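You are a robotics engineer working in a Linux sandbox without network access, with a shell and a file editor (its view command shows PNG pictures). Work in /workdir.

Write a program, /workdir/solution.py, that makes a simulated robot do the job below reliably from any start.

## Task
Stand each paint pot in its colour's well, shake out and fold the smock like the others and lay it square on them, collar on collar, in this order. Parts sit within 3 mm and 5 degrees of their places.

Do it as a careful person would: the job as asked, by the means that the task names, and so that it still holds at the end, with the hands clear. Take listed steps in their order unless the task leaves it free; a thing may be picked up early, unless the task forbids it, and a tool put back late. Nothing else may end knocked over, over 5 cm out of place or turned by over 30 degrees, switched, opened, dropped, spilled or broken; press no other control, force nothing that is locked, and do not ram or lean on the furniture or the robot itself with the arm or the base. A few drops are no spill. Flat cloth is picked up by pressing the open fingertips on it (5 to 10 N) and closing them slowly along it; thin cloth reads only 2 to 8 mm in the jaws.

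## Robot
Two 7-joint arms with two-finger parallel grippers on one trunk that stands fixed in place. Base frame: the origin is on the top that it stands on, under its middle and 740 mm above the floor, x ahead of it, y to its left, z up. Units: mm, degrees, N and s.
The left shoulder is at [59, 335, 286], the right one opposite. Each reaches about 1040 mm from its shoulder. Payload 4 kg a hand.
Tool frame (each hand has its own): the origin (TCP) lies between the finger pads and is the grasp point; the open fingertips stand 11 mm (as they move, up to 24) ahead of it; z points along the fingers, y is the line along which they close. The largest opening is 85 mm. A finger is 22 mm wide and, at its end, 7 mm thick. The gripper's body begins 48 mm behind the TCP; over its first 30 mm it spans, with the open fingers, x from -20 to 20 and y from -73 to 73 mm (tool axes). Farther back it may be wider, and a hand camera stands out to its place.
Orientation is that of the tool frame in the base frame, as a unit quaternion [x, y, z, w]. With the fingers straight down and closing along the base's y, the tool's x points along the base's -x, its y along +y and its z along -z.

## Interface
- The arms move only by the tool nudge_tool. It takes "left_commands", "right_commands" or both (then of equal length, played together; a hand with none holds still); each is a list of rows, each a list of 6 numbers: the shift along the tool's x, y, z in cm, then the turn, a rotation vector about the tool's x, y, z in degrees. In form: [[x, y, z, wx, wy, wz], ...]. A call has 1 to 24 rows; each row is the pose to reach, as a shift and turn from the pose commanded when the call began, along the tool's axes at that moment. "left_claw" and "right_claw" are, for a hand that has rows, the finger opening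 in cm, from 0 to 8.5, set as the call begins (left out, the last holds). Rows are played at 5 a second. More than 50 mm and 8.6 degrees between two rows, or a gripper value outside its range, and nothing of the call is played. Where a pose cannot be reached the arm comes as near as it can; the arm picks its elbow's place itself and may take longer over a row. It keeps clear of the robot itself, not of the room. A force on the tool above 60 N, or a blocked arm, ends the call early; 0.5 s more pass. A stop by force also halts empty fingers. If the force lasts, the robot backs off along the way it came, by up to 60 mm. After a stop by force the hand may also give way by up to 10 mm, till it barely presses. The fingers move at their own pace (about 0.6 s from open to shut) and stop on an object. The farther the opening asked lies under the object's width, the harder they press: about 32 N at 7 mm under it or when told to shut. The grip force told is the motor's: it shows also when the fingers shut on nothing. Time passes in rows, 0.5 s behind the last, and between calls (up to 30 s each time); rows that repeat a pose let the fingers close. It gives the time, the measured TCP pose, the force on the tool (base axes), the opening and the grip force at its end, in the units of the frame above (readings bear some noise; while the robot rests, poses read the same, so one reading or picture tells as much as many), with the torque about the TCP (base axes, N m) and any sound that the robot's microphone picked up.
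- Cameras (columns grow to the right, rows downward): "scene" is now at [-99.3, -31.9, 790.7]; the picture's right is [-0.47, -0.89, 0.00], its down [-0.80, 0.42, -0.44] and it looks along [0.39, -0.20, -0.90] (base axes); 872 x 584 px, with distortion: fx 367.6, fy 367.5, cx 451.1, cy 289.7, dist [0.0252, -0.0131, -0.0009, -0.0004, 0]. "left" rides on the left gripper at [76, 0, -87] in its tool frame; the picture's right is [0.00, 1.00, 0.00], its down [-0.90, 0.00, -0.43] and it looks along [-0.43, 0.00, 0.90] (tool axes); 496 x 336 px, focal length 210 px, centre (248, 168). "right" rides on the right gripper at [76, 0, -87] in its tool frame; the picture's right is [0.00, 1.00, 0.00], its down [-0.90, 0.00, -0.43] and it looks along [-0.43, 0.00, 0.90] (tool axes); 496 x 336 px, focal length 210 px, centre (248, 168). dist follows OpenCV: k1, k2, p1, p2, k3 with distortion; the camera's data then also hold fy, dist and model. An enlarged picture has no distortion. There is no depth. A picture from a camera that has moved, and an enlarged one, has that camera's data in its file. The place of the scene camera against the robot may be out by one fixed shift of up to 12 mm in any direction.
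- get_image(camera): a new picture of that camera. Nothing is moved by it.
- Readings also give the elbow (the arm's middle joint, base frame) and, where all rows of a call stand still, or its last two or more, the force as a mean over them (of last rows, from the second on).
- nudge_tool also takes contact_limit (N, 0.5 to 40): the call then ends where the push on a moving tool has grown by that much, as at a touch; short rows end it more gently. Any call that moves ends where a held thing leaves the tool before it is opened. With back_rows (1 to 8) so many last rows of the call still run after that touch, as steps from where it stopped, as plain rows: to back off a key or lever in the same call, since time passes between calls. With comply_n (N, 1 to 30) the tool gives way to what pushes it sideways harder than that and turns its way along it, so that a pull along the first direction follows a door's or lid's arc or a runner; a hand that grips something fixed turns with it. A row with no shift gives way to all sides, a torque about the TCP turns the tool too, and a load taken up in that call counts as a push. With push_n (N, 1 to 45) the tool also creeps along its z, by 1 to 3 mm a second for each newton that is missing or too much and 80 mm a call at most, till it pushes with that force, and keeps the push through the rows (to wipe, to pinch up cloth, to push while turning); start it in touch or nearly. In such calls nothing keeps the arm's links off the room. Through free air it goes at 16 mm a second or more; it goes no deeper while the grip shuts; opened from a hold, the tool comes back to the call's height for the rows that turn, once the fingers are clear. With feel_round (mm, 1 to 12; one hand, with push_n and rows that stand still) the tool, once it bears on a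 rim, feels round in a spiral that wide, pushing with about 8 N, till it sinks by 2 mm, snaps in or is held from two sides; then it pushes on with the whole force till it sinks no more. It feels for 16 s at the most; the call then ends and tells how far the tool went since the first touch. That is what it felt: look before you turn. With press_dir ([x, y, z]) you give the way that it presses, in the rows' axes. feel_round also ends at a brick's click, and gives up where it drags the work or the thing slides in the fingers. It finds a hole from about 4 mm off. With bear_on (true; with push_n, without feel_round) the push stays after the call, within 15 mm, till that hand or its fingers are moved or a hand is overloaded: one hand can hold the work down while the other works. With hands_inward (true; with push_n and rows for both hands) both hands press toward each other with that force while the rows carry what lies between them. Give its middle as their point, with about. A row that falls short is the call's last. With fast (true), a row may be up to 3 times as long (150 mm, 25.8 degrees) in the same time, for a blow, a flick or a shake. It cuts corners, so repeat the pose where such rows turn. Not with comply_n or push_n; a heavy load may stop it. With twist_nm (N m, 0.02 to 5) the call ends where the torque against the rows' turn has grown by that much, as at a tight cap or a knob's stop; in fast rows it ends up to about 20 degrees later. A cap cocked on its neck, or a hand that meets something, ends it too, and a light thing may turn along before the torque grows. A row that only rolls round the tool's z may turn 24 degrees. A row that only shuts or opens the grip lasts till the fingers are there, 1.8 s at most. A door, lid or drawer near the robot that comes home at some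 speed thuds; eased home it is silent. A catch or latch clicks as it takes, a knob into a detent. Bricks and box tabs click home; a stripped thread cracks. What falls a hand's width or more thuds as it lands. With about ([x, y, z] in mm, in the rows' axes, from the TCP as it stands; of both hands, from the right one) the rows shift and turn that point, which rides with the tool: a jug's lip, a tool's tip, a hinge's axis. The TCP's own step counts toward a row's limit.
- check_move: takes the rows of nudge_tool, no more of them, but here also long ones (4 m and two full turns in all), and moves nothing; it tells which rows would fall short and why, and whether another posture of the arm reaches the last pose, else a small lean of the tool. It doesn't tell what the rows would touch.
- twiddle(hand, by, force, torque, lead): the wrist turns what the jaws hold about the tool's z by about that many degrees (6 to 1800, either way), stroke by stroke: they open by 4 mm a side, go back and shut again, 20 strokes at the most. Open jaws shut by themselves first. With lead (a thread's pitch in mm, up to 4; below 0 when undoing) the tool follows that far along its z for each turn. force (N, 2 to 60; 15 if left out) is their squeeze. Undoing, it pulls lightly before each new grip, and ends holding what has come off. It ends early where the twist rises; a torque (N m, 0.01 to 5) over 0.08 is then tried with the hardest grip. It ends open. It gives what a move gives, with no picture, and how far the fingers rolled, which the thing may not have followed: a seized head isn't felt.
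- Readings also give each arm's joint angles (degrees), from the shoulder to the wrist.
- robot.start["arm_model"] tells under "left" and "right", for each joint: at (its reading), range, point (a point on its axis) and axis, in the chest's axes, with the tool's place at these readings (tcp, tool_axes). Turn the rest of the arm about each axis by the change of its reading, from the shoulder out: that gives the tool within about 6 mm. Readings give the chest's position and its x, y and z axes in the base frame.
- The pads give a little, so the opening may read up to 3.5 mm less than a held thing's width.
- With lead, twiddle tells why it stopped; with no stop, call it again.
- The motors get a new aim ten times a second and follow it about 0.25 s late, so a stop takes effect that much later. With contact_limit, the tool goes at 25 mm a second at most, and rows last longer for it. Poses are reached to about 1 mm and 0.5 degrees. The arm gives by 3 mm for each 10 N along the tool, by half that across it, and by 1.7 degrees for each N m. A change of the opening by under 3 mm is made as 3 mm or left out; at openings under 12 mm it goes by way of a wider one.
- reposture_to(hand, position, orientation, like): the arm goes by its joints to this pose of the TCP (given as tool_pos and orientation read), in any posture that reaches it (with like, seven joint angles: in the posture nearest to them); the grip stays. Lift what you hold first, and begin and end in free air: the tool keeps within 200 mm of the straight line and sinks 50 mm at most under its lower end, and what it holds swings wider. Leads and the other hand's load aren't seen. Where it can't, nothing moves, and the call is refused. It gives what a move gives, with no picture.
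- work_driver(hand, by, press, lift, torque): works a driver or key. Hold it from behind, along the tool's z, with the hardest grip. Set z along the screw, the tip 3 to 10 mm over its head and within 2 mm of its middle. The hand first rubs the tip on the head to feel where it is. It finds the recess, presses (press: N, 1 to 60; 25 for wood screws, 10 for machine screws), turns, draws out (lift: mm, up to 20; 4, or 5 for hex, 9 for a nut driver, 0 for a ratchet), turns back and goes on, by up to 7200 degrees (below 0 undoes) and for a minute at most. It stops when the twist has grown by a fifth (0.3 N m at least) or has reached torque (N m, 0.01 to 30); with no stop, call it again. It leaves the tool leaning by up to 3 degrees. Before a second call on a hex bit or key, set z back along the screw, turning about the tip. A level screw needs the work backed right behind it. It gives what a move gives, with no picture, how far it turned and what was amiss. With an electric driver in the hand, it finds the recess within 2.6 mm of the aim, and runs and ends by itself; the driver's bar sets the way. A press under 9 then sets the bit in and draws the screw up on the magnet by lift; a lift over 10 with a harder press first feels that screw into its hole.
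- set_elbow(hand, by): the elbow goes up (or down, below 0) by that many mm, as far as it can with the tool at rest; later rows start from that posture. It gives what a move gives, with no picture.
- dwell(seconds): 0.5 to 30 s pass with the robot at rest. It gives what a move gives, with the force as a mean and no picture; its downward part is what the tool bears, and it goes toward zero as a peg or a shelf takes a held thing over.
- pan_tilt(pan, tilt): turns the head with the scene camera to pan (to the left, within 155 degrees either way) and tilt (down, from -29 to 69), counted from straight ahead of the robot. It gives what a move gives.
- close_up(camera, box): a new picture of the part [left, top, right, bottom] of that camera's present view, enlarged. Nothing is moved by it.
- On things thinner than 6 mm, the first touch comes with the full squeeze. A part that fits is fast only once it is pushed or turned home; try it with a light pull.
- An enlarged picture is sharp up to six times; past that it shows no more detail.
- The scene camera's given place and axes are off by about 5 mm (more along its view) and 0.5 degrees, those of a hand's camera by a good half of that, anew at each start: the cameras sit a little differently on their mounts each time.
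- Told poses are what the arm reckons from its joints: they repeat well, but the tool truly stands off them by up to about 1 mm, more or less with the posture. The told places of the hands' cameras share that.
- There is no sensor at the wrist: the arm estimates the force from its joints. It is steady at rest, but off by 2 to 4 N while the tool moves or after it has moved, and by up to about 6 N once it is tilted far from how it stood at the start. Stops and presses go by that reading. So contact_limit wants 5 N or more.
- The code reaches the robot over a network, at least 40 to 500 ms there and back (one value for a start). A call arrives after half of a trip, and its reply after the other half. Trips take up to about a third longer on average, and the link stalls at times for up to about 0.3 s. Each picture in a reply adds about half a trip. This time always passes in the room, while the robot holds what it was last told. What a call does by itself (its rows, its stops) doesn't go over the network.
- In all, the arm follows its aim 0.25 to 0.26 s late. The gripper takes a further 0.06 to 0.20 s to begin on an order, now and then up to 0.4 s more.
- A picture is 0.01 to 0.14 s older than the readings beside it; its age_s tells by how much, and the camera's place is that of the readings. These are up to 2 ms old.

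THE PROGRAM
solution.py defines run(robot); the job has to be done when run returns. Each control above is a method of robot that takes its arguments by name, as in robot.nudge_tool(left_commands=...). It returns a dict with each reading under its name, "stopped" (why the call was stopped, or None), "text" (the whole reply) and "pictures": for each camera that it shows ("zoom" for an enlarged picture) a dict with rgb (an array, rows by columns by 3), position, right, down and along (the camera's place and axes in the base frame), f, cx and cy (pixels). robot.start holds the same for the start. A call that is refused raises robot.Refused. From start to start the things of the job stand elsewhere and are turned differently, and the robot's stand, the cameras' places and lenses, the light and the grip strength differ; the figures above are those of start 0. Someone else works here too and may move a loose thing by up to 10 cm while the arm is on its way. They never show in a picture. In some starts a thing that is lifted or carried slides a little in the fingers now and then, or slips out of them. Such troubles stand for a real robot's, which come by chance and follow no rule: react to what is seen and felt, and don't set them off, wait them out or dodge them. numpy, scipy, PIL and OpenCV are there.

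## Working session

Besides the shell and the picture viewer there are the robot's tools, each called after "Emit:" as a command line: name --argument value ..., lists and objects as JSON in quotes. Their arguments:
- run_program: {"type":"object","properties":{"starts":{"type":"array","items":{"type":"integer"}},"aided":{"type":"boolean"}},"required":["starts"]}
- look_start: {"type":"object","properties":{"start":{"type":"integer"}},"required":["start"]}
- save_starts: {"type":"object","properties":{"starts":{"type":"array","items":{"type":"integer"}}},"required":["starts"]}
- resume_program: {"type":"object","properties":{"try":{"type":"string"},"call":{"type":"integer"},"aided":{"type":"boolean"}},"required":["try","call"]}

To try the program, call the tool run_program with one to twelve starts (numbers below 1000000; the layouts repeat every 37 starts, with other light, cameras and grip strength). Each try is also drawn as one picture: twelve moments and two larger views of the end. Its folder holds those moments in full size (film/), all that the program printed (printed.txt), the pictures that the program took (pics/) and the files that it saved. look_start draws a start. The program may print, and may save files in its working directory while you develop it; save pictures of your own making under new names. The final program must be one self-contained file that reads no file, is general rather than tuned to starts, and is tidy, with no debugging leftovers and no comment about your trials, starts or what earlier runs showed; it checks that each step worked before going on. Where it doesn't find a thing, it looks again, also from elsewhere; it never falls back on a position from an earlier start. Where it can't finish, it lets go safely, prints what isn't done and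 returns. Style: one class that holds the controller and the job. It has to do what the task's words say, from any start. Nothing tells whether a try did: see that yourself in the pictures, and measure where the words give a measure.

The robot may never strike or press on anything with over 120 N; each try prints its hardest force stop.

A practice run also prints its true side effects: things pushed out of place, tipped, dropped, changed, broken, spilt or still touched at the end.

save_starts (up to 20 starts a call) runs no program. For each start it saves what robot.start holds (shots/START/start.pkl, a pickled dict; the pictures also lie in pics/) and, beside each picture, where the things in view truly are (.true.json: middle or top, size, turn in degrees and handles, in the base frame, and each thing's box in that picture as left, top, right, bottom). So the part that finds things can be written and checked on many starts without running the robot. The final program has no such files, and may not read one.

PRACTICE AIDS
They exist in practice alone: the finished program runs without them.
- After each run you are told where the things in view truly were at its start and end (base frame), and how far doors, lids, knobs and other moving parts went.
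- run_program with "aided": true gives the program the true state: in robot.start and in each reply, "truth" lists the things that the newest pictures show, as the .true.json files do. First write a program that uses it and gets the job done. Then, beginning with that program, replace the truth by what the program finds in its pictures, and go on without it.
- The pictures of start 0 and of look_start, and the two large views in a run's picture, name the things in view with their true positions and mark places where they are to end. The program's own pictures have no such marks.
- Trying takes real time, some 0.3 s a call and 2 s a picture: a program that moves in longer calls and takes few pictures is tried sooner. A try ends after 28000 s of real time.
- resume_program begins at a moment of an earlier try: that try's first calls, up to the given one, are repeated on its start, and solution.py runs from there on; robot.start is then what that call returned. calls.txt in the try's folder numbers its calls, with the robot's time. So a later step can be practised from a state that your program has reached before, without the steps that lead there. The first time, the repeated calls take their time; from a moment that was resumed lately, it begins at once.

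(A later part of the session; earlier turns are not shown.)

```bash
cd /workdir; cat src/c_pots.py
```

```text
    # ---------------------------------------------------------------- finding pots and wells

    def find_wells(self, picture):
        """The rough middle of each coloured well that the picture shows in the beech holder."""
        points = grid((300, 0), 500, 2)
        tones = sample(picture, lifted(points, HOLDER_TOP))
        beech = (coloured(tones, 'beech') & self.on_table(points, 20)).astype(np.float32)
        near = cv2.filter2D(beech, -1, disc(45) / disc(45).sum())
        holder = norm(points - points.reshape(-1, 2)[near.argmax()]) < 130
        inner = np.pad(disc(12), 4).astype(np.float32)
        outer = disc(16) - np.pad(disc(13), 3).astype(np.float32)
        surround = cv2.filter2D(beech, -1, outer / outer.sum())
        wells = {}
        for colour in COLOURS:
            mask = tidy(coloured(tones, colour), 2, 1).astype(np.float32)
            score = (cv2.filter2D(mask, -1, inner / inner.sum() - outer / outer.sum()) + surround / 2) * holder
            if score.max() > 0.8:
                wells[colour] = points.reshape(-1, 2)[score.argmax()]
        return wells

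    def find_pots(self, picture):
        """The rough middle of each pot that the picture shows outside its well."""
        middle = np.mean(list(self.wells.values()), 0)
        points = grid(middle, 600, 2.5)
        tones = sample(picture, lifted(points, 28))
        free = self.on_table(points, -45)
        for well in self.wells.values():
            free &= norm(points - well) > RING_RADIUS + 7
        pots = {}
        for colour in set(COLOURS) - self.seated:
            found = [points[b] for b in blobs(tidy(coloured(tones, colour) & free, 5, 3))]
            found = [p.mean(0) for p in found if 100 < len(p) < 620 and norm(p - p.mean(0)).max() < 52]
            found = [p for p in found if norm(p - [-30, 0]) > 115]
            if found:
                pots[colour] = min(found, key=lambda p: norm(p - self.pots.get(colour, middle)))
        return pots

    def survey(self):
        """Finds the table and the wells with the head camera, turning it if need be; true if found."""
        for view in (None, (0, 60), (-30, 55), (25, 55)):
            if view:
                self.call('pan_tilt', pan=view[0], tilt=view[1])
            picture = self.look('scene')
            if self.find_table(picture):
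                self.wells = self.find_wells(picture)
                if len(self.wells) == len(COLOURS):
                    return True
        return False

    def holder(self):
        return np.mean(list(self.wells.values()), 0)

    def on_holder(self, points, margin):
        middle = self.holder() + 6 * self.forward
        return (abs(local(points, np.r_[middle, bearing(self.forward)])) < HOLDER / 2 + margin).all(-1)

    def ring(self, picture, colour):
        """The middle of a well's ring in a close view, or None."""
        centre, clearness = fit_circle(picture, np.r_[self.wells[colour], HOLDER_TOP], 8, [HOLE_RADIUS, RING_RADIUS])
        inside = coloured(sample(picture, lifted(grid(centre, 16, 2), HOLDER_TOP)), colour)
        self.note('ring', colour, centre, round(clearness, 2), inside.mean().round(2))
        return centre[:2] if clearness > 0.4 and inside.mean() > 0.25 else None

    def calibrate(self, hand):
        """Finds how a hand's camera sits on its mount, and the wells, from three views of the holder."""
        self.park(OTHER[hand])
        rough = self.holder()
        outward = bearing(rough - self.shoulder[hand][:2])
        sightings = []
        for turn, height in ((-75, 280), (0, 400), (75, 280), (0, 250)):
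            self.travel(hand, self.view_pose(hand, np.r_[self.holder(), HOLDER_TOP], height, outward + turn), 85)
            picture = self.look(hand)
            self.wells.update(self.find_wells(picture))
            picture = self.enlarge(hand, picture, np.r_[self.holder(), HOLDER_TOP], 100)
            rings = {colour: self.ring(picture, colour) for colour in COLOURS}
            sightings += [(picture, COLOURS.index(colour), project(picture, np.r_[centre, HOLDER_TOP]))
                          for colour, centre in rings.items() if centre is not None]

        def misfit(unknown):
            wells = lifted(unknown[6:].reshape(-1, 2), HOLDER_TOP)
            off = [(project(self.corrected(picture, unknown[:6]), wells[index]) - pixel) / picture['f'] * 260
                   for picture, index, pixel in sightings]
            return np.concatenate(off + [unknown[:3] / 30, unknown[3:6] / 3])

        if len(sightings) < 10 or len({index for _, index, _ in sightings}) < len(COLOURS):
            return False
        fit = least_squares(misfit, np.r_[np.zeros(6), np.ravel([self.wells[c] for c in COLOURS])],
                            loss='cauchy', f_scale=0.5)
        self.wells = dict(zip(COLOURS, fit.x[6:].reshape(-1, 2)))
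        if not self.mount_error:
            self.scene_shift = np.r_[self.holder() - rough, 0]
            self.far += self.scene_shift[:2] @ self.forward
        self.mount_error[hand] = fit.x[:6]
        self.note('calibrate', hand, len(sightings), fit.x, np.abs(fit.fun[:-6]).max(), self.scene_shift)
        return True

    def hover(self, hand, point, yaw=None, carrying=False):
        """Brings a hand's camera straight over a point, facing a way that keeps the point in view."""
        outward = bearing(point - self.shoulder[hand][:2])
        yaws = [outward + turn for turn in (0, 50, -50, 90, -90, 130, -130)]
        if yaw is not None:
            yaws.insert(0, yaw)
        poses = [self.camera_pose(hand, point, 215, angle, 5) for angle in yaws]
        poses = [p for p in poses if p[4:] @ heading(p[3]) > 0 and norm(p[:2]) > 125] or poses
        self.travel(hand, min(poses, key=lambda p: max(norm(p[4:]), 12)), None if carrying else 85, CARRY_HEIGHT)
        return self.look(hand)

    def measure_pot(self, hand, colour):
        """A pot's middle and, if it lies, the heading of its lid; None if it isn't where it was seen."""
        guess = self.pots[colour]
        for _ in range(4):
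            picture = self.hover(hand, guess)
            points = grid(guess, 150, 1.5)
            mask = coloured(sample(picture, lifted(points, 35)), colour) & self.on_table(points, -45)
            mask &= norm(points - self.wells[colour]) > RING_RADIUS + 4
            found = [points[b] for b in blobs(tidy(tidy(mask, 1, 3), 7, 5))]
            found = [p.mean(0) for p in found if 200 < len(p) < 2200]
            guess = min(found, key=lambda p: norm(p - guess), default=guess)
            if norm(guess - picture['position'][:2]) < 13:
                zoom = self.enlarge(hand, picture, np.r_[guess, 35], 45)
                lid, roundness = fit_circle(zoom, np.r_[guess, POT_HEIGHT + 5], 8 if found else 18, [LID_RADIUS], True)
                barrel, straightness = fit_lying_pot(zoom, guess)
                self.note('pot', colour, lid, round(roundness, 2), barrel, round(straightness, 2))
                if max(roundness, straightness) < 0.5:
                    return None
                around = sample(zoom, lifted(grid(guess, 32, 4), 0))
                on_wood = coloured(around, 'wood').sum() > coloured(around, 'table').sum() and self.on_table(guess, 40)
                if roundness < straightness:
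                    support = HOLDER_TOP - 3 if self.on_holder(barrel[:2], 0) else BOARD_TOP * on_wood
                    return np.r_[barrel[:2], LID_RADIUS + support], barrel[3]
                foot = min((0, BOARD_TOP, HOLDER_TOP)[int(on_wood):], key=lambda z: abs(z + POT_HEIGHT - lid[2]))
                return (np.r_[lid[:2], foot + POT_HEIGHT / 2], None) if lid[2] > HOLDER_TOP + 5 else None
        return None

    # ---------------------------------------------------------------- moving pots

    def room(self, p, opening, colour):
        """How far the hand at a pose stays from the mast and from all pots but one."""
        half = opening / 2
        hand = [[x, side * y, z] for side in (-1, 1) for x, y, z in (
            (-11, half + 3, -1), (11, half + 3, -1), (0, half + 14, -9), (-11, half + 14, -9), (11, half + 14, -9),
            (0, half + 22, -35), (-14, half + 32, -48), (14, half + 32, -48), (0, 60, -72),
            (95, 20, -99), (60, 20, -99), (-55, 20, -106), (80, 45, -150))]
        points = p[:3] + hand @ axes(p).T
        others = [self.wells[c] if c in self.seated else self.pots.get(c) for c in COLOURS if c != colour]
        gaps = [np.maximum(norm(points[:, :2] - other) - LID_RADIUS, points[:, 2] - 58).min()
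                for other in others if other is not None]
        return min(gaps + [norm(points[:, :2]).min() - 75])

    def best_pose(self, hand, colour, point, pitch, yaws, opening):
        """Of the poses with the pads on a point, the one with most room and least twist, and its cost."""
        best = (np.inf, None)
        for yaw in yaws:
            p = pose(point, point[2], yaw, heading(yaw) * pitch)
            p[:3] += PAD_TO_TIP * axes(p)[:, 2]
            roll = abs(self.posture(hand, p)[3])
            if roll < 150 and self.in_reach(hand, p) and self.in_reach(hand, p + [0, 0, 70, 0, 0, 0]):
                cost = roll / 30 + 3 * max(0, 9 - self.room(p, opening, colour))
                cost += sum(60 for h, q in self.blocked if h == hand and self.stride(p, q, 30, 22) < 1)
                best = min(best, (cost, p), key=lambda option: option[0])
        return best

    def free_spots(self, colour):
        """Bare places on the table, with room to turn a pot, that both arms reach."""
        spots = grid(self.holder(), 420, 35).reshape(-1, 2)
        beside = abs((spots - self.holder()) @ self.leftward)
        good = self.on_table(spots, 135) & (beside > 210) & (beside < 360) & (norm(spots) > 270)
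        good &= (spots - self.holder()) @ self.forward > -60
        for other in set(self.pots) - self.seated - {colour}:
            good &= norm(spots - self.pots[other]) > 160
        return sorted(spots[good], key=lambda spot: norm(spot - [330, 0]))[:4]

    @staticmethod
    def righting_grip(middle, lid):
        """Pad point, pitch and yaws of the slanted grip from which a lying pot can be turned upright."""
        return np.r_[middle[:2] + 12 * heading(lid), LID_RADIUS + 3], -35, [lid]

    def routes(self, hand, colour, middle, lid):
        """Ways to bring a pot nearer to its well: cost, pick and place pose, width, and whether it is the well."""
        around = np.arange(0, 360, 15)
        spots = self.free_spots(colour)
        pitches = (0, 10, -10, 20, -20, 30)
        legs = []
        if lid is None:
            for pitch in pitches:
                pick = (middle + [0, 0, PAD_HEIGHT - POT_HEIGHT / 2], pitch, around, 38)
                legs.append((0, pick, (np.r_[self.wells[colour], WELL_FLOOR + PAD_HEIGHT], pitch, around), True))
                legs += [(40, pick, (np.r_[spot, PAD_HEIGHT], pitch, around), False) for spot in spots[:1]]
        else:
            for spot in spots[:2]:
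                fit = np.array([self.best_pose(hand, colour, *self.righting_grip(spot, a), 48)[0] < 9 for a in around])
                headings = around[fit & np.roll(fit, 1) & np.roll(fit, -1)]
                for pitch, turn in itertools.product(pitches, (0, 90, 180, 270)):
                    height = LID_RADIUS + 5 + abs(pitch) / 6
                    width = POT_HEIGHT if turn % 180 else 37
                    pick = (middle + [0, 0, height - LID_RADIUS], pitch, [lid + turn], width)
                    legs.append((width, pick, (np.r_[spot, height], pitch, headings + turn), False))
            if middle[2] < LID_RADIUS + 1 and norm(middle[:2] - self.holder()) > 190:
                pick = (*self.righting_grip(middle, lid), 38)
                legs += [(0, pick, (np.r_[spot, POT_HEIGHT / 2 + 12], 55, around), False) for spot in spots]
        for cost, (pads, pitch, yaws, width), place, home in legs:
            first = self.best_pose(hand, colour, pads, pitch, yaws, width + 10)
            second = self.best_pose(hand, colour, *place, width + 8)
            yield cost + abs(pitch) / 3 + first[0] + second[0], first[1], second[1], width, home

    def way_up(self, hand, colour, pick, width):
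        """Poses that lift a pot; near the table's edge it is first drawn in, where there is room, so it can't fall off."""
        start = pick + [0, 0, 12, 0, 0, 0]
        short = 150 - (self.far - pick[:2] @ self.forward)
        others = np.reshape([point for c, point in self.pots.items() if c != colour] + list(self.wells.values()), (-1, 1, 2))
        way = [start]
        for share, turn in itertools.product((1, 0.6), (0, 25, -25, 50, -50)):
            path = np.linspace(start, start + np.r_[share * short * (np.tan(np.radians(turn)) * self.leftward - self.forward), 10, 0, 0, 0], 8)
            if short > 10 and norm(path[1:, :2] - others).min() > 55 and all(
                    self.room(p, width, colour) > 3 and self.in_reach(hand, p) for p in path[1:]):
                way.append(path[-1])
                break
        return way + [pose(way[-1], CARRY_HEIGHT, pick[3], pick[4:])]

    def take_pot(self, hand, colour, pick, width):
        """Grips a pot and lifts it; true if it is in the fingers."""
        back = -axes(pick)[:, 2]
        above = pick + np.r_[back * 45, 0, 0, 0]
        if not (self.travel(hand, above, width + 12, CARRY_HEIGHT) and self.move({hand: pick}, step=12)):
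            self.blocked.append((hand, pick))
            return False
        self.grip({hand: width - 9}, 2)
        return (abs(self.width(hand) - width) < 5 and self.move({hand: self.way_up(hand, colour, pick, width)}, step=25)
                and abs(self.width(hand) - width) < 5)

    def holds_pot(self, hand):
        return self.width(hand) > 32

    def lower(self, hand, place, gap):
        """Lowers a held pot, slowly over the last gap, till it bears; gives how far above the place that is."""
        above = place + [0, 0, gap, 0, 0, 0]
        if self.travel(hand, above + [0, 0, 15, 0, 0, 0], height=CARRY_HEIGHT) and self.move({hand: above}, step=8, rest=1):
            self.move({hand: place - [0, 0, 6, 0, 0, 0]}, step=3, contact_limit=6)
        elif self.holds_pot(hand):
            self.blocked.append((hand, place))
        return self.where(hand)[2] - place[2]

    def let_go(self, hand, opening):
        """Opens the fingers a little and draws them back along their own axis."""
        here = self.where(hand)
        self.grip({hand: opening}, 2)
        clear = here - np.r_[axes(here)[:, 2] * 40, 0, 0, 0]
        self.move({hand: [clear, pose(clear, max(clear[2], CARRY_HEIGHT), clear[3], clear[4:])]}, step=30)

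    def aim_pot(self, hand, colour, place, slack):
        """The place pose set right by a look at the well and at the held pot; None if the pot has slid."""
        picture = self.hover(hand, self.wells[colour], place[3], True)
        if not self.holds_pot(hand):
            return None
        self.wells[colour] = self.find_wells(picture).get(colour, self.wells[colour])
        centre = self.ring(self.enlarge(hand, picture, np.r_[self.wells[colour], HOLDER_TOP], 35), colour)
        if centre is None:
            return None
        self.wells[colour] = centre
        here = self.where(hand)
        upright = axes(place) @ axes(here).T
        frame = upright.T @ Rotation.from_euler('z', place[3], degrees=True).as_matrix()
        foot = here[:3] - PAD_TO_TIP * axes(here)[:, 2] - PAD_HEIGHT * frame[:, 2]
        shift, clearness = fit_held_pot(self.enlarge(hand, picture, foot + [0, 0, 25], 35), foot, frame)
        self.note('held', colour, shift, round(clearness, 2))
        if clearness > 0.45:
            if norm(shift) > slack:
                return None
            foot = foot + frame[:, ::2] @ shift
        return np.r_[np.r_[centre, WELL_FLOOR] - upright @ (foot - here[:3]), place[3:]]

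    def seat_pot(self, hand, colour, place, slack):
        """Lowers the held pot into its well, feeling for it if it meets the rim; true once it is in."""
        goal = self.aim_pot(hand, colour, place, slack)
        if goal is None:
            return False
        depth = HOLDER_TOP - WELL_FLOOR
        if self.lower(hand, goal, depth + 4) > depth - 2.5 and self.holds_pot(hand):
            self.note('rim', colour, self.where(hand) - goal)
            self.grip({hand: None}, 2, push_n=7, feel_round=3, press_dir=(-axes(goal)[2]).tolist())
        self.note('seat', colour, self.where(hand) - goal)
        self.wells[colour] = self.wells[colour] + (self.where(hand) - goal)[:2]
        return self.holds_pot(hand) and self.where(hand)[2] - goal[2] < depth - 2.5

    def put_aside(self, hand, colour, pick, tip_over):
        """Sets the held pot down on a free spot, upright or else so slanted that it comes to lie."""
        pitch = pick[4:] @ heading(pick[3])
        height, pitch = (33, max(pitch, 0) + 62) if tip_over else (PAD_HEIGHT, pitch)
        options = [self.best_pose(hand, colour, np.r_[spot, height], pitch, np.arange(0, 360, 15), 50)
                   for spot in self.free_spots(colour)]
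        cost, place = min(options, key=lambda option: option[0], default=(np.inf, None))
        self.lower(hand, pick if cost == np.inf else place, 20)

    def stands_in_well(self, hand, colour):
        """Looks from a slant, which tells a pot in the well from an empty well or one on its rim; if need be from two sides."""
        top = np.r_[self.wells[colour], WELL_FLOOR + POT_HEIGHT]
        yaw = bearing(top[:2] - self.shoulder[hand][:2])
        for side in (1, -1):
            view = self.view_pose(hand, top + np.r_[65 * side * heading(yaw + 90), 0], 250, yaw)
            self.travel(hand, view, 85, CARRY_HEIGHT)
            lid, roundness = fit_circle(self.enlarge(hand, self.look(hand), top, 40), top, 4, [LID_RADIUS], True)
            self.note('seated', colour, lid - top, round(roundness, 2))
            if roundness > 0.4 and norm(lid[:2] - top[:2]) < 7 and abs(lid[2] - top[2]) < 6:
                return True
        return False

    def check_wells(self, colours):
        """Counts those of these pots as seated that stand in their wells; the others may lean there."""
        self.wells.update(self.find_wells(self.overlook(self.holder())))
        for colour in colours:
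            if self.stands_in_well('right', colour):
                self.seated.add(colour)
            else:
                self.seated.discard(colour)
                self.pots[colour] = self.wells[colour]

    def look_for_pots(self):
        """Parks both hands and looks for the pots, with the head and then from above with the hands."""
        for hand in HANDS:
            self.park(hand)
        self.pots = self.find_pots(self.look('scene'))
        for hand, ahead, aside in (('left', 120, 200), ('right', 120, -200), ('right', -60, -60)):
            if len(self.pots) + len(self.seated) < len(COLOURS):
                point = self.holder() + self.spot(ahead, aside)
                self.travel(hand, self.view_pose(hand, np.r_[point, 0], 520, bearing(self.forward)), 85)
                self.pots = {**self.find_pots(self.look(hand)), **self.pots}
                self.park(hand)
        if missing := [colour for colour in COLOURS if colour not in self.seated and colour not in self.pots]:
            self.check_wells(missing)

    def advance_pot(self, colour, earlier_moves):
        """Takes a pot one move nearer to its well; false if it has to be looked for again."""
        def cheapest(hand, middle, lid):
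            route = min(self.routes(hand, colour, middle, lid), key=lambda r: r[0], default=(np.inf,))
            return (route[0] + 4 * (hand != self.last_hand), hand) + route[1:]

        hand = min(cheapest(h, np.r_[self.pots[colour], 27], None) for h in HANDS)[1]
        for _ in HANDS:
            self.park(OTHER[hand])
            found = self.measure_pot(hand, colour)
            if not found:
                return False
            self.last_hand, self.pots[colour] = hand, found[0][:2]
            cost, hand, *route = min(cheapest(h, *found) for h in HANDS)
            if hand == self.last_hand:
                break
        self.note('route', colour, cost, hand, route)
        if cost == np.inf or hand != self.last_hand:
            return False
        pick, place, width, home = route
        if not self.take_pot(hand, colour, pick, width):
            if self.holds_pot(hand):
                self.lower(hand, pick, 5)
            self.let_go(hand, width + 12)
            return False
        if found[1] is None:
            self.lid_width = max(self.lid_width, self.width(hand))
        upside_down = found[1] is None and self.width(hand) < self.lid_width - 1.6
        if home and not upside_down and self.seat_pot(hand, colour, place, 4 + earlier_moves):
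            self.let_go(hand, 46)
            if self.stands_in_well(hand, colour):
                self.seated.add(colour)
                del self.pots[colour]
            return colour in self.seated
        if self.holds_pot(hand) and (home or upside_down):
            self.put_aside(hand, colour, pick, upside_down)
        elif self.holds_pot(hand):
            self.lower(hand, place, 14)
        arrived, here = self.holds_pot(hand), self.where(hand)
        self.pots[colour] = (here[:3] - PAD_TO_TIP * axes(here)[:, 2])[:2]
        self.let_go(hand, width + 14)
        return arrived

    def stand_pots(self):
        """Stands every pot in its well; true if all are there."""
        self.look_for_pots()
        moves = dict.fromkeys(COLOURS, 0)
        while waiting := [c for c in self.pots if moves[c] < 10]:
            colour = min(waiting, key=lambda c: (not 0 < moves[c] < 5, norm(self.pots[c] - self.holder())))
            if not self.advance_pot(colour, moves[colour]):
                self.look_for_pots()
            moves[colour] += 1
        return len(self.seated) == len(COLOURS)
```

```bash
cd /workdir; sed -n 1,260p src/d_cloth.py
```

```text
    # ---------------------------------------------------------------- finding the smocks

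    def overlook(self, point, yaw=0):
        """A close view of what lies round a point, from straight above with the right hand's camera."""
        self.park('left')
        self.travel('right', self.view_pose('right', np.r_[point, 0], 560, bearing(self.forward) + yaw), 85, 200)
        return self.look('right')

    def cloth_patches(self, picture, height, pile=None):
        """Plane points, where the picture shows the table off the holder and a pile, and the patches of cloth there."""
        points = grid(picture['position'], 520, 3)
        tones = sample(picture, lifted(points, height))
        known = np.isfinite(tones[..., 0]) & self.on_table(points, 2) & ~self.on_holder(points, 9)
        if pile is not None:
            known &= (abs(local(points, pile)) > FOLDED / 2 + 20).any(-1)
        cloth = tidy(tidy(yellow(tones) & known, 0, 1), 3, 1)
        return points, known, [patch for patch in blobs(cloth) if patch.sum() > 250]

    def find_pile(self):
        """Finds the pile's middle and the heading of its collars; true if found."""
        places = [self.holder() + self.spot(80, aside) for aside in (-730, -560, -880)]
        for place in places if self.pile is None else [self.pile[:2]] + places:
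            picture = self.overlook(place, -90)
            points, _, patches = self.cloth_patches(picture, PILE_TOP)
            self.keep('pile', picture, centre=place, z=PILE_TOP)
            for patch in patches + [part for patch in patches for part in blobs(tidy(patch, 0, 15))]:
                middle, size, angle = cv2.minAreaRect(points[patch].astype(np.float32))
                if (patch.sum() * 9 > 0.85 * np.prod(size) and norm(np.sort(size) - FOLDED - 10) < 45
                        and (self.smock is None or norm(self.smock - middle) > 100)):
                    frames = [np.r_[middle, wrap(angle + 90 * (size[1] > size[0]) + turn)] for turn in (0, 180)]
                    if self.pile is None:
                        zoom = self.enlarge('right', picture, np.r_[middle, PILE_TOP], 140)
                        frame = max(frames, key=lambda frame: seams(zoom, frame))
                    else:
                        frame = min(frames, key=lambda frame: abs(wrap(frame[2] - self.pile[2])))
                    # The thin neck hardly shows, so the middle is measured from the fold.
                    self.pile = np.r_[placed([0, np.clip(FOLDED[1] - 4 - max(size), 0, 12) / 2], frame), frame[2]]
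                    self.note('pile', self.pile, size)
                    return True
        return False

    def bench(self):
        """The free stretch of table between the pots and the pile: its left and right end and its depth."""
        corners = placed(grid((0, 0), 1, 2).reshape(-1, 2) * (FOLDED / 2 + 20), self.pile)
        depth = self.far - self.shoulder['right'][:2] @ self.forward - 88
        return self.holder() @ self.leftward - 105, (corners @ self.leftward).max(), depth

    def find_smock(self, height=8):
        """The points of the loose smock, those of its outline, and the picture of it; None if not found."""
        left, right, _ = self.bench()
        bench = self.spot(self.far - 210, (left + right) / 2)
        places = [self.smock, self.pile[:2] - 300 * self.forward, bench, bench - 300 * self.forward, self.lane()]
        for point in [place for place in places if place is not None]:
            for _ in range(3):
                behind = abs(wrap(bearing(point - self.shoulder['right'][:2]) - bearing(self.forward))) > 70
                picture = self.overlook(point, -90 * behind)
                points, known, patches = self.cloth_patches(picture, height, self.pile)
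                if not patches:
                    break
                self.smock = points[patches[0]].mean(0)
                if norm(self.smock - point) < 90:
                    self.keep('smock', picture, pile=self.pile, centre=self.smock, z=height)
                    return points[patches[0]], outline_of(points, known, patches[0]), picture
                point = self.smock
        return None

    def folded_to(self, length, height):
        """Points, frame (at the left end) and size of the smock if it is an oblong of this length, else None."""
        found = self.find_smock(height)
        if not found:
            return None
        cells = found[0]
        frame, size = boxed(cells, bearing(-self.leftward))
        flat = local(cells, frame)
        neck = np.percentile(flat[flat[:, 1] > size[1] - 16, 0], [2, 98]).mean()
        bulge, fill = abs(flat[:, 0]).max() - size[0] / 2, len(cells) * 9 / np.prod(size)
        self.note('folded', frame, size, 'neck %.0f bulge %.0f fill %.2f' % (neck, bulge, fill))
        square = (abs(size - [PACKAGE[0], length]) < [19, 22]).all() and abs(neck) < 24 and bulge < 15 and fill > 0.85
        return (cells, frame, size) if square else None

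    def lies_square(self, leeway):
        """Whether the smock on the pile keeps to the pile's edges, with straight sides."""
        picture = self.overlook(self.pile[:2], -90)
        points, _, patches = self.cloth_patches(picture, PILE_TOP + 17)
        self.keep('final', picture, centre=self.pile[:2], z=PILE_TOP + 17, reach=180)
        if not patches:
            return False
        flat = local(points[patches[0]], self.pile)
        rows = [flat[abs(flat[:, 1] - along) < 3, 0] for along in range(-85, 100, 5)]
        sides = np.array([[row.max(initial=0), -row.min(initial=0)] for row in rows])
        overhang, bulge = (abs(flat) - FOLDED / 2).max(), (sides - np.median(sides, 0)).max()
        self.note('overhang', np.r_[flat.max(0), -flat.min(0)] - np.tile(FOLDED / 2, 2), 'bulge %.0f' % bulge)
        return overhang < 19 + leeway and bulge < 11 + leeway

    # ---------------------------------------------------------------- handling cloth

    def pinch_poses(self, hand, point, closing, later=np.zeros(6)):
        """Costs and poses for a pinch with the jaws closing about along a heading.

        The wrist must be able to follow a later change of the pose.
        """
        options = []
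        for twist, side, pitch in itertools.product(range(-60, 61, 15), (90, -90), range(-32, 33, 8)):
            p = pose(point, point[2], closing + twist + side, heading(closing + twist + side) * pitch)
            roll, last = (self.posture(hand, q)[3] for q in (p, p + later))
            if abs(roll) < 140 and abs(roll + later[3] + wrap(last - roll - later[3])) < 155:
                if self.in_reach(hand, p) and self.in_reach(hand, p + [0, 0, 40, 0, 0, 0]) and self.room(p, 45, None) > 8:
                    options.append((abs(twist) / 15 + abs(pitch) / 10 + abs(roll) / 200 + heading(p[3]) @ self.leftward / 2, p))
        return options

    def pinch_at(self, grips, opening):
        """Pinches with each hand at its grip (the arguments of pinch_poses); true if all hold."""
        choices = itertools.product(*(self.pinch_poses(h, *grip) for h, grip in grips.items()))
        for choice in sorted(choices, key=lambda choice: sum(cost for cost, _ in choice))[:4000]:
            poses = {h: p for h, (_, p) in zip(grips, choice)}
            if len(poses) == 1 or self.gap(poses) > ARM_GAP:
                self.note('pinch', poses)
                if self.pinch(poses, opening):
                    return True
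                break
        self.put_down()
        return False

    def pinch(self, poses, opening):
        """Presses open fingertips on the cloth and shuts them; true if each hand has some."""
        ways = {}
        for hand, p in poses.items():
            self.raise_elbow(hand)
            here = self.where(hand)
            ways[hand] = [pose(here, max(here[2], 130), here[3], here[4:]), pose(p, 130, p[3], p[4:]), p + [0, 0, 22, 0, 0, 0]]
        if not self.move(ways, dict.fromkeys(poses, opening)):
            return False
        self.move(poses, step=8, contact_limit=10)
        for _ in range(5):
            self.grip(dict.fromkeys(poses), 3, push_n=7)
            if min(self.state[h + '_wrist_force'][2] for h in poses) > 4:
                break
        self.grip(dict.fromkeys(poses, 0), 2, push_n=7)
        return self.holds_cloth(*poses)

    def holds_cloth(self, *hands):
        return all(0.9 < self.width(hand) < 25 for hand in hands)

    def release(self, way=np.zeros(2)):
        """Lets the cloth go, strokes its end down along a way and lifts the hands off it."""
        hands = [h for h in HANDS if self.width(h) < 25]
        if hands:
            self.grip(dict.fromkeys(hands, 30), 2)
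            steps = [np.r_[way * length, rise, 0, 0, 0] for length, rise in ((30, 4), (40, 30), (40, 110))]
            self.move({h: list(self.where(h) + steps) for h in hands}, step=28)

    def put_down(self, way=np.zeros(2)):
        """Lets the cloth go; if it is still up in the air, it is first laid on the bench."""
        high = [h for h in HANDS if self.holds_cloth(h) and self.where(h)[2] > 130]
        if high:
            for hand in set(HANDS) - set(high):
                self.park(hand)
            left, _, depth = self.bench()
            here = np.mean([self.where(h)[:3] for h in high], 0)
            marks = [np.r_[self.spot(self.far - back, left - 230), z] for back, z in ((80, max(here[2], 300)), (min(depth, 320), 70))]
            self.move({h: [self.where(h) + np.r_[mark - here, 0, 0, 0] for mark in marks] for h in high})
            self.smock = self.spot(self.far - 200, left - 230)
        self.release(way)

    def carry(self, ahead, heights, span, middle, yaws, lean=0):
        """Poses of both hands, this far apart along the table, at their places past its edge and their heights."""
        ahead, heights = np.broadcast_to(ahead, 2), np.broadcast_to(heights, 2)
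        return {h: pose(self.spot(self.far + ahead[i], middle + (0.5 - i) * span), heights[i], yaws[i], lean * self.forward)
                for i, h in enumerate(HANDS)}

    def follow(self, stations, **options):
        return self.move({h: [station[h] for station in stations] for h in HANDS}, **options)

    # ---------------------------------------------------------------- shaking out

    def tip_grip(self, hand, cells, origin, size=30):
        """The pinch at the cloth's farthest tip from a point, of those that a hand can reach."""
        for cell in cells[np.argsort(-norm(cells - origin))[::max(25, len(cells) // 60)]]:
            tip = cells[norm(cells - cell) < size].mean(0)
            grip = lifted(tip, 7), bearing(tip - origin) + 90
            if self.on_table(tip, 12) and self.pinch_poses(hand, *grip):
                break
        return {hand: grip}

    def take_ends(self, grip, middle):
        """Lifts the smock off its middle by one grip, trails it and takes its farthest tip as well; true if both hold."""
        left, _, _ = self.bench()
        if not self.pinch_at(grip, 45):
            return False
        base, along = self.shoulder['right'][:2], bearing(self.forward)
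        start = self.spot(self.far - 90, left + 65)
        way = [pose(middle, self.where('right')[2] + 300, self.where('right')[3])]
        for angle in np.linspace(bearing(middle - base), bearing(start - base), 4)[:-1]:
            way.append(pose(base + heading(angle) * np.clip(norm(middle - base), 380, 500), 620, angle))
        self.move({'right': way + [pose(start, 600, along - 30)]})
        self.move({'right': [pose(start, 400, along - 60), pose(self.spot(self.far - 150, left - 455), 200, along - 90)]})
        self.smock = self.spot(self.far - 150, left - 200)
        if self.holds_cloth('right'):
            self.travel('left', self.view_pose('left', np.r_[self.spot(self.far - 140, left - 110), 0], 450, along - 90), 85)
            picture = self.look('left')
            self.keep('tail', picture, pile=self.pile, centre=self.smock, cam='left')
            points, _, patches = self.cloth_patches(picture, 8, self.pile)
            if patches:
                return self.pinch_at(self.tip_grip('left', points[patches[0]], self.where('right')[:2]), 45)
        self.put_down()
        return False

    def shake_out(self, middle, rise, longest):
        """Lifts the smock past the table's edge, pulls it taut and shakes it; gives the span and yaws, or None."""
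        first, second = (self.where(h) for h in HANDS)
        turn = wrap(bearing(self.leftward) - bearing(first[:2] - second[:2]))
        yaws = [first[3] + turn, second[3] + turn]
        span = norm(first[:3] - second[:3]) - 15
        self.move({h: pose(p, max(p[2], 150), p[3]) for h, p in zip(HANDS, (first, second))})
        for ahead, height in ((-60, 400), (55, 420)):
            if not self.holds_cloth(*HANDS):
                return None
            self.follow([self.carry(ahead, height + rise, span, middle, yaws)])
        self.follow([self.carry(55, 420 + rise, longest, middle, yaws)], step=6, contact_limit=5)
        span = norm(self.where('left')[:2] - self.where('right')[:2]) - 10
        self.follow([self.carry(55, 420 + rise, span, middle, yaws)])
        self.note('span', span)
        if self.holds_cloth(*HANDS):
            swings = [np.r_[self.forward * 55, -25, 0, 0, 0], np.r_[self.forward * -25, 15, 0, 0, 0]]
            self.play({h: [self.where(h) + s for s in swings * 3] + [self.where(h)] * 5 for h in HANDS}, fast=True)
        return (span, yaws) if self.holds_cloth(*HANDS) else None

    def lay_open(self):
        """Shakes out the smock that both hands hold by its ends and draws it in over the table's edge."""
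        left, right, depth = self.bench()
        middle = left - 255
        held = self.shake_out(middle, np.zeros(2), 540)
        if held:
            span, yaws = held
            end = -min(depth, 360)
            short = min(span, left - right - 30)
            self.follow([self.carry(40, 230, span, middle, yaws), self.carry(-170, 200, span, middle, yaws),
                         self.carry(end + 20, 70, span, middle, yaws),
                         self.carry(end, 14, short, min(middle + (span - short) / 2, left - 15 - short / 2), yaws)], step=35)
            self.smock = self.spot(self.far - 190, middle)
        self.put_down()

    def side_grips(self, cells, frame, side):
        """The pinches at one side's hem corner and on top of its sleeve."""
        flat = local(cells, frame) * [side, 1]
        corner = flat[((flat @ [1, -1]) - 3 * np.maximum(norm(flat - HALF_OUTLINE[1]) - 50, 0)).argmax()]
        corner = placed(flat[norm(flat - corner) < 28].mean(0) * [side, 1], frame)
        normal = heading(55)
        for lateral in range(SLEEVE_GRIP, 140, -5):
            seam = np.array([lateral, np.interp(lateral, *HALF_OUTLINE[[5, 4]].T)])
            strip = flat[(abs((flat - seam) @ across(normal)) < 5) & (norm(flat - seam) < 40)]
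            seam = placed((seam + (((strip - seam) @ normal).max(initial=-40) - 8) * normal) * [side, 1], frame)
            if self.on_table(seam, 22):
                break
        return {'left': (lifted(corner, 7), frame[2] - 90 * side), 'right': (lifted(seam, 7), frame[2] - 55 * side)}

    def lay_side(self, frame):
        """Shakes out the smock that is held by one side, draws it in over the table's edge and folds that side in.
```

```bash
cd /workdir; sed -n 260,500p src/d_cloth.py; cat src/z_note.py; cat dev/full.py; cat dev/trace.py
```

```text
        True if the whole length of that side was stretched between the hands.
        """
        left, right, depth = self.bench()
        rise = np.array([0, abs(local(self.where('right')[:2], frame)[0]) - 138])
        middle = np.clip(right + 251, left - 205, left - 183)
        held = self.shake_out(middle, rise, 370)
        if held:
            span, yaws = held[0] - 16, held[1]
            fold = max(-355, -depth)
            self.follow([self.carry(40, 230 + rise, span, middle, yaws), self.carry(-170, 200 + rise, span, middle, yaws),
                         self.carry(fold, 95 + 1.3 * rise, span, middle, yaws)], step=35)
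            landing = fold + 38 + rise
            self.follow([self.carry(fold, 48 + rise, span, middle, yaws, -5),
                         self.carry(landing - 15, 32 + rise / 3, span, middle, yaws, -28),
                         self.carry(landing, 18, span, middle, yaws, -35)], step=18)
            self.smock = self.spot(self.far + fold + 150, middle - 40)
        taut = bool(held) and held[0] > 349 and self.holds_cloth(*HANDS)
        self.put_down(self.forward)
        return taut

    # ---------------------------------------------------------------- folding

    def fold_over(self, line, pull, height):
        """Draws the pinched smock along the table and folds what is held over a line (offset, heading) on it.

        True if both hands held on.
        """
        ways = {}
        for hand in HANDS:
            here = self.where(hand)
            way = mirrored(here[:2], *line)[0] - here[:2]
            start = here[:2] + pull
            ways[hand] = [pose(here[:2] + 0.1 * pull, 35, here[3], here[4:]), pose(start, 35, here[3])]
            ways[hand] += [pose(start + share * way, height + rise * norm(way) / 2, here[3], -lean * way / norm(way))
                           for share, rise, lean in ((0.2, 0.5, 0), (0.5, 0.7, 10), (0.8, 0.4, 28), (1, 0, 35))]
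        self.move({h: way[:2] for h, way in ways.items()}, step=30)
        self.move({h: way[2:] for h, way in ways.items()}, step=22)
        held = self.holds_cloth(*HANDS)
        self.release(-heading(line[1]) if way @ heading(line[1]) < 0 else heading(line[1]))
        return held

    def lane(self):
        """Where the collar end is to lie when the smock is folded: between the holder and the table's edge."""
        ahead = self.far - 118
        shoulder = self.shoulder['left'][:2]
        return self.spot(ahead, shoulder @ self.leftward - np.sqrt(595 ** 2 - (ahead - shoulder @ self.forward) ** 2))

    def fold_far_side(self, cells, crease, width):
        """Folds in the held side of a smock whose near side is folded in, and draws it in line with the lane."""
        middle = (mirrored(cells.mean(0), crease[0] - width / 2, crease[1])[0] + cells.mean(0)) / 2
        pull = self.forward * ((self.lane() - middle) @ self.forward)
        self.smock = middle + pull
        return self.fold_over((crease[0] - width - 11, crease[1]), pull, 18)

    def fold_sides(self):
        """Shakes the smock out and lays it anew till it is flat and face down, then folds its sides in; true if done."""
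        taut, misses = False, 0
        for turn in range(18):
            found = self.find_smock()
            if not found:
                return False
            self.memo()
            cells, outline, picture = found
            frame, crease, misfit = fit_smock(outline, long_sides(cells))
            side = min((1, -1), key=lambda s: mirrored(placed([[160 * s, 0], [190 * s, 338]], frame), *crease)[1].max())
            panel = -mirrored(placed([0, 200], frame), *crease)[1]
            slant = wrap(crease[1] - frame[2] + 90)
            tucked = max(norm(cells - tip).min() for tip in placed(HALF_OUTLINE[6] * [[1, 1], [-1, 1]], frame))
            body = body_tones(picture, frame, side)
            flaws = np.array([misfit - 5, abs(panel - 89) - 11, abs(slant) - 6, tucked - 14, wrinkles(body) - 5.5])
            self.note('fit', frame, np.array(crease), 'misfit %.1f panel %.0f slant %.0f area %.0f' % (misfit, panel, slant, len(cells) * .09), flaws, painted(body), taut)
            spread = misfit < 8 and len(cells) * 9 > 60000
            if not spread or misses > 1 or heading(frame[2]) @ self.leftward > 0:
                origin = cells.mean(0) + 300 * spread * -heading(frame[2])
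                taut = False
                held = self.take_ends(self.tip_grip('right', cells, origin, 32 + 10 * misses), cells.mean(0))
                if held:
                    self.lay_open()
            else:
                held = self.pinch_at(self.side_grips(cells, frame, side), 30)
                neat = (flaws < turn * np.array([0.1, 0.6, 0.4, 1, 0.25])).all()
                if held and taut and neat and not painted(body):
                    return self.fold_far_side(cells, crease, np.clip(2 * panel, PACKAGE[0] - 5, PACKAGE[0] + 5))
                taut = self.lay_side(frame) if held else taut
            misses = 0 if held else misses + 1
        return False

    def end_grips(self, cells, frame, height, later):
        """The pinches at both corners of a folded smock's end (the frame's origin); the left hand takes the far one."""
        flat = local(cells, frame)
        sides = np.percentile(flat[flat[:, 1] < 50, 0], [10, 90])
        points = placed([[side, flat[abs(flat[:, 0] - side) < 8, 1].min() + 8] for side in sides], frame)
        points = sorted(points, key=lambda point: -point @ self.forward)
        return {h: (lifted(point, height), frame[2], later) for h, point in zip(HANDS, points)}

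    def fold_hem(self):
        """Draws the strip into the lane and folds its hem up toward the collar; true if done."""
        for _ in range(3):
            strip = self.folded_to(HALF_OUTLINE[:, 1].max(), 8)
            if not strip:
                return False
            self.memo()
            cells, frame, size = strip
            along = heading(frame[2])
            pull = self.lane() - placed([0, size[1]], frame)
            pull += self.forward * ((self.lane() - frame[:2] - pull) @ self.forward)
            crease = size[1] - PACKAGE[1] - 14
            if self.pinch_at(self.end_grips(cells, frame, 10, np.r_[pull + 2 * crease * along, 0, 0, -35 * along]), 30):
                self.smock = self.lane() + self.leftward * PACKAGE[1] / 2
                return self.fold_over((frame[:2] @ along + crease, frame[2]), pull, 26)
        return False

    # ---------------------------------------------------------------- piling

    def push_board(self, goal, side, gap):
        """Pushes the pile's board toward a frame by a long edge, going down this far behind it.

        Both open fingers push, which steers it. Where that is out of reach, the shut fingers push it a short way.
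        """
        def behind(frame, distance, z):
            way = side * heading(frame[2] + 90)
            return pose(frame[:2] - way * (PILE_BOARD[0] / 2 + 11 + distance), z, bearing(-way), lean * way)

        opening, low = 85, -9
        for lean in (8, 0, -8):
            if self.in_reach('right', behind(self.pile, gap, 20)):
                break
        else:
            opening, low, goal = 0, 8, np.r_[placed([-110 * side, 0], self.pile), self.pile[2]]
        self.travel('right', behind(self.pile, gap, 130), opening, 170)
        self.move({'right': behind(self.pile, gap, low + 30)}, step=22, contact_limit=15)
        if self.move({'right': behind(self.pile, gap, low)}, step=8, contact_limit=10):
            frames = steered(self.pile, goal, side)
            self.move({'right': [behind(frame, 0, low) for frame in frames]}, step=17)
            self.pile = frames[-1]
        self.move({'right': [behind(self.pile, gap, self.where('right')[2] + 3), behind(self.pile, gap + 15, 170)]})

    def slide_pile(self, goal):
        """Slides the pile on its board along the table to a frame; true if it is seen there."""
        side = np.sign((goal[:2] - self.pile[:2]) @ heading(self.pile[2] + 90))
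        for gap in (15, 15, 15, 6, 24):
            if side * (goal[:2] - self.pile[:2]) @ heading(goal[2] + 90) < 25:
                break
            self.push_board(goal, side, gap)
            if not self.find_pile():
                return False
        return abs(local(self.pile[:2], goal)[0]) < 35 and abs(wrap(self.pile[2] - goal[2])) < 22

    def landing(self, frame, size):
        """Where the pile is to stand for both hands to reach it, beside the folded smock."""
        aside = min(placed([0, size[1]], frame) @ self.leftward - 140, self.holder() @ self.leftward - 265)
        ahead = max(self.pile[:2] @ self.forward, self.shoulder['right'][:2] @ self.forward + 280)
        return np.r_[self.spot(min(ahead, self.far - 135), aside), bearing(-self.forward)]

    def turn_onto_pile(self, frame, size, turn):
        """Lifts the smock that is held by its fold (the frame's origin), turns it and draws it onto the pile."""
        first = {h: self.where(h) for h in HANDS}
        span = norm(first['left'][:2] - first['right'][:2]) + 2

        def station(middle, z, angle, lean=0):
            return {h: pose(middle + side * span / 2 * heading(frame[2] + 90 + angle), z, first[h][3] + angle * (1 - 30 / turn),
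                            lean * heading(frame[2] + angle)) for h, side in zip(HANDS, (1, -1))}

        outward = -heading(self.pile[2])
        top, near, end = placed([0, 140], frame), self.pile[:2] - 150 * outward, size[1] / 2 - 33
        lift = [station(placed([0, along], frame), z, 0) for along, z in ((25, 70), (70, 150), (130, 230), (140, 300))]
        swing = [station(top + share * (near - top), 305, turn * min(1, 1.5 * share)) for share in (1 / 3, 2 / 3, 1)]
        lay = [station(self.pile[:2] + along * outward, PILE_TOP + z, turn, lean) for along, z, lean in (
            (-150, size[1] - 30, 0), (-105, size[1] - 35, 0), (end - 115, 140, 0), (end - 55, 90, 12), (end - 15, 45, 25), (end, 20, 30))]
        self.follow(lift + swing, step=42)
        self.follow(lay, step=26)
        held = self.holds_cloth(*HANDS)
        self.release(outward)
        self.smock = None
        return held

    def stack(self, leeway):
        """Lays the folded smock on the pile, which stands beside it; true if it lies square there."""
        for _ in range(3):
            package = self.folded_to(PACKAGE[1], 28)
            if not package:
                return False
            self.memo()
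            cells, frame, size = package
            turn = wrap(self.pile[2] - frame[2] + 180)
            later = np.r_[self.pile[:2] + 60 * heading(self.pile[2]) - frame[:2], 0, turn - 30, 0, 0]
            if self.pinch_at(self.end_grips(cells, frame, 20, later), 45):
                return self.turn_onto_pile(frame, size, turn) and self.lies_square(leeway)
        return False

    def take_off_pile(self):
        """Takes the smock back from the pile, unless most of it is seen beside it."""
        for _ in range(3):
            found = self.find_smock()
            if found and len(found[0]) * 9 > 15000:
                return
            middle = placed([0, 40], self.pile)
            if self.take_ends({'right': (lifted(middle, PILE_TOP + 15), self.pile[2])}, middle):
                self.lay_open()
                return

    def put_smock_away(self):
        """Shakes out, folds and piles the smock, anew if it comes out untidy; gives what isn't done."""
        if not self.find_pile():
            return ['the pile was not found, so the smock is not folded']
        home = self.pile
        for attempt in range(ATTEMPTS):
            if attempt:
                self.take_off_pile()
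            package = self.fold_sides() and self.fold_hem() and self.folded_to(PACKAGE[1], 28)
            stacked = package and self.find_pile() and self.slide_pile(self.landing(*package[1:])) and self.stack(attempt)
            self.memo()
            self.slide_pile(home)
            away = norm(self.pile[:2] - home[:2])
            if stacked or away > 80:
                break
        return ['the smock does not lie neatly folded on the pile'] * (not stacked) + ['the pile is out of place'] * int(away > 50)

    # ---------------------------------------------------------------- the job

    def run(self):
        if not self.survey():
            print('Not done: the table and the wells were not found, so nothing was moved.')
            return
        for hand in HANDS:
            self.unwind(hand)
        undone = ['the smock is not folded']
        if all(self.calibrate(hand) or self.calibrate(hand) for hand in HANDS) and self.stand_pots():
            undone = self.put_smock_away()
            self.check_wells(COLOURS)
            if len(self.seated) < len(COLOURS):
                self.stand_pots()
        undone += [f'the {colour} pot is not in its well' for colour in COLOURS if colour not in self.seated]
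        for hand in HANDS:
            self.park(hand)
        print(f'Not done: {"; ".join(undone)}.' if undone else 'Done.')

    def note(self, *things):
        pass

    def keep(self, *things, **more):
        pass

    def memo(self):
        pass
ATTEMPTS = 2
class Late(Exception): pass
class Timed(Traced):
    def memo(s):
        if time.time() - s.t0 > 2900: raise Late()
        super().memo()
def run(robot):
    j = Timed(robot)
    try: j.run()
    except Late: print('LATE')
    log('TRUTH end', j.truth)
import time, pickle, os
np.set_printoptions(precision=1, suppress=True, linewidth=220)
def log(*a, **k):
    with open('log.txt', 'a') as f: print(*a, file=f)
class Traced(Job):
    n = 0; truth = None; quiet = False; t0 = time.time()
    def __init__(s, robot):
        if 'arm_model' not in robot.start:
            robot.start['arm_model'] = pickle.load(open('/workdir/shots/1/start.pkl', 'rb'))['arm_model']
        s.truth = robot.start.get('truth')
        super().__init__(robot)
    def call(s, control, **k):
        t = time.time()
        try: o = super().call(control, **k)
        except s.robot.Refused as e:
            log(f'[-] {control} REFUSED {e}', flush=True); raise
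        s.n += 1
        if o.get('truth'): s.truth = o['truth']
        msg = f'[{s.n}] {control} {k.get("camera", "")} real={time.time()-t:.1f}/{time.time()-s.t0:.0f}'
        if 'left_tool_pos' in o:
            msg += f' t={o["t"]} {o["stopped"] or ""} ' + ' '.join(f'{a}={v}' for a, v in k.items() if 'commands' not in a and a not in ('position', 'orientation', 'like'))
            for h in HANDS:
                if h+'_commands' in k or k.get('hand') == h:
                    msg += f'\n      {h[0].upper()} n={len(k.get(h+"_commands", []))} {s.where(h)} w={o[h+"_grip_width"]} F={o[h+"_wrist_force"]} q={[round(x) for x in o[h+"_joint angles"]]}'
            extra = [l for l in o['text'].split('\n') if l.split(':')[0] not in o and l != o['stopped']]
            if extra: msg += '\n      ' + ' | '.join(extra)
        elif control == 'check_move': msg += ' ' + o['text']
        log(msg)
        return o
    def move(s, ways, *a, **k):
        ok = super().move(ways, *a, **k)
        if not ok: log('   SHORT', {h: (w if isinstance(w, np.ndarray) else w[-1]) for h, w in ways.items()}, flush=True)
        return ok
    def note(s, *things): log('NOTE', *things)
    def keep(s, name, picture, **more):
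        p = {k: v for k, v in picture.items() if k != 'tones'}
        p.update(more, truth=s.truth, table=dict(s.table_colour), state={k: v for k, v in s.state.items() if k != 'pictures'})
        pickle.dump(p, open(f'{s.n:03d}_{name}.pkl', 'wb'))
    def memo(s):
        s.grip({'right': None})
        s.at = {k: s.state[k] for k in ('t', 'left_tool_pos', 'right_tool_pos')}
        pickle.dump({k: v for k, v in s.__dict__.items() if k not in ('robot', 'state', 'truth')}, open(f'memo_{s.n:03d}.pkl', 'wb'))
    def recall(s, path):
        s.__dict__.update(pickle.load(open(path, 'rb')))
```

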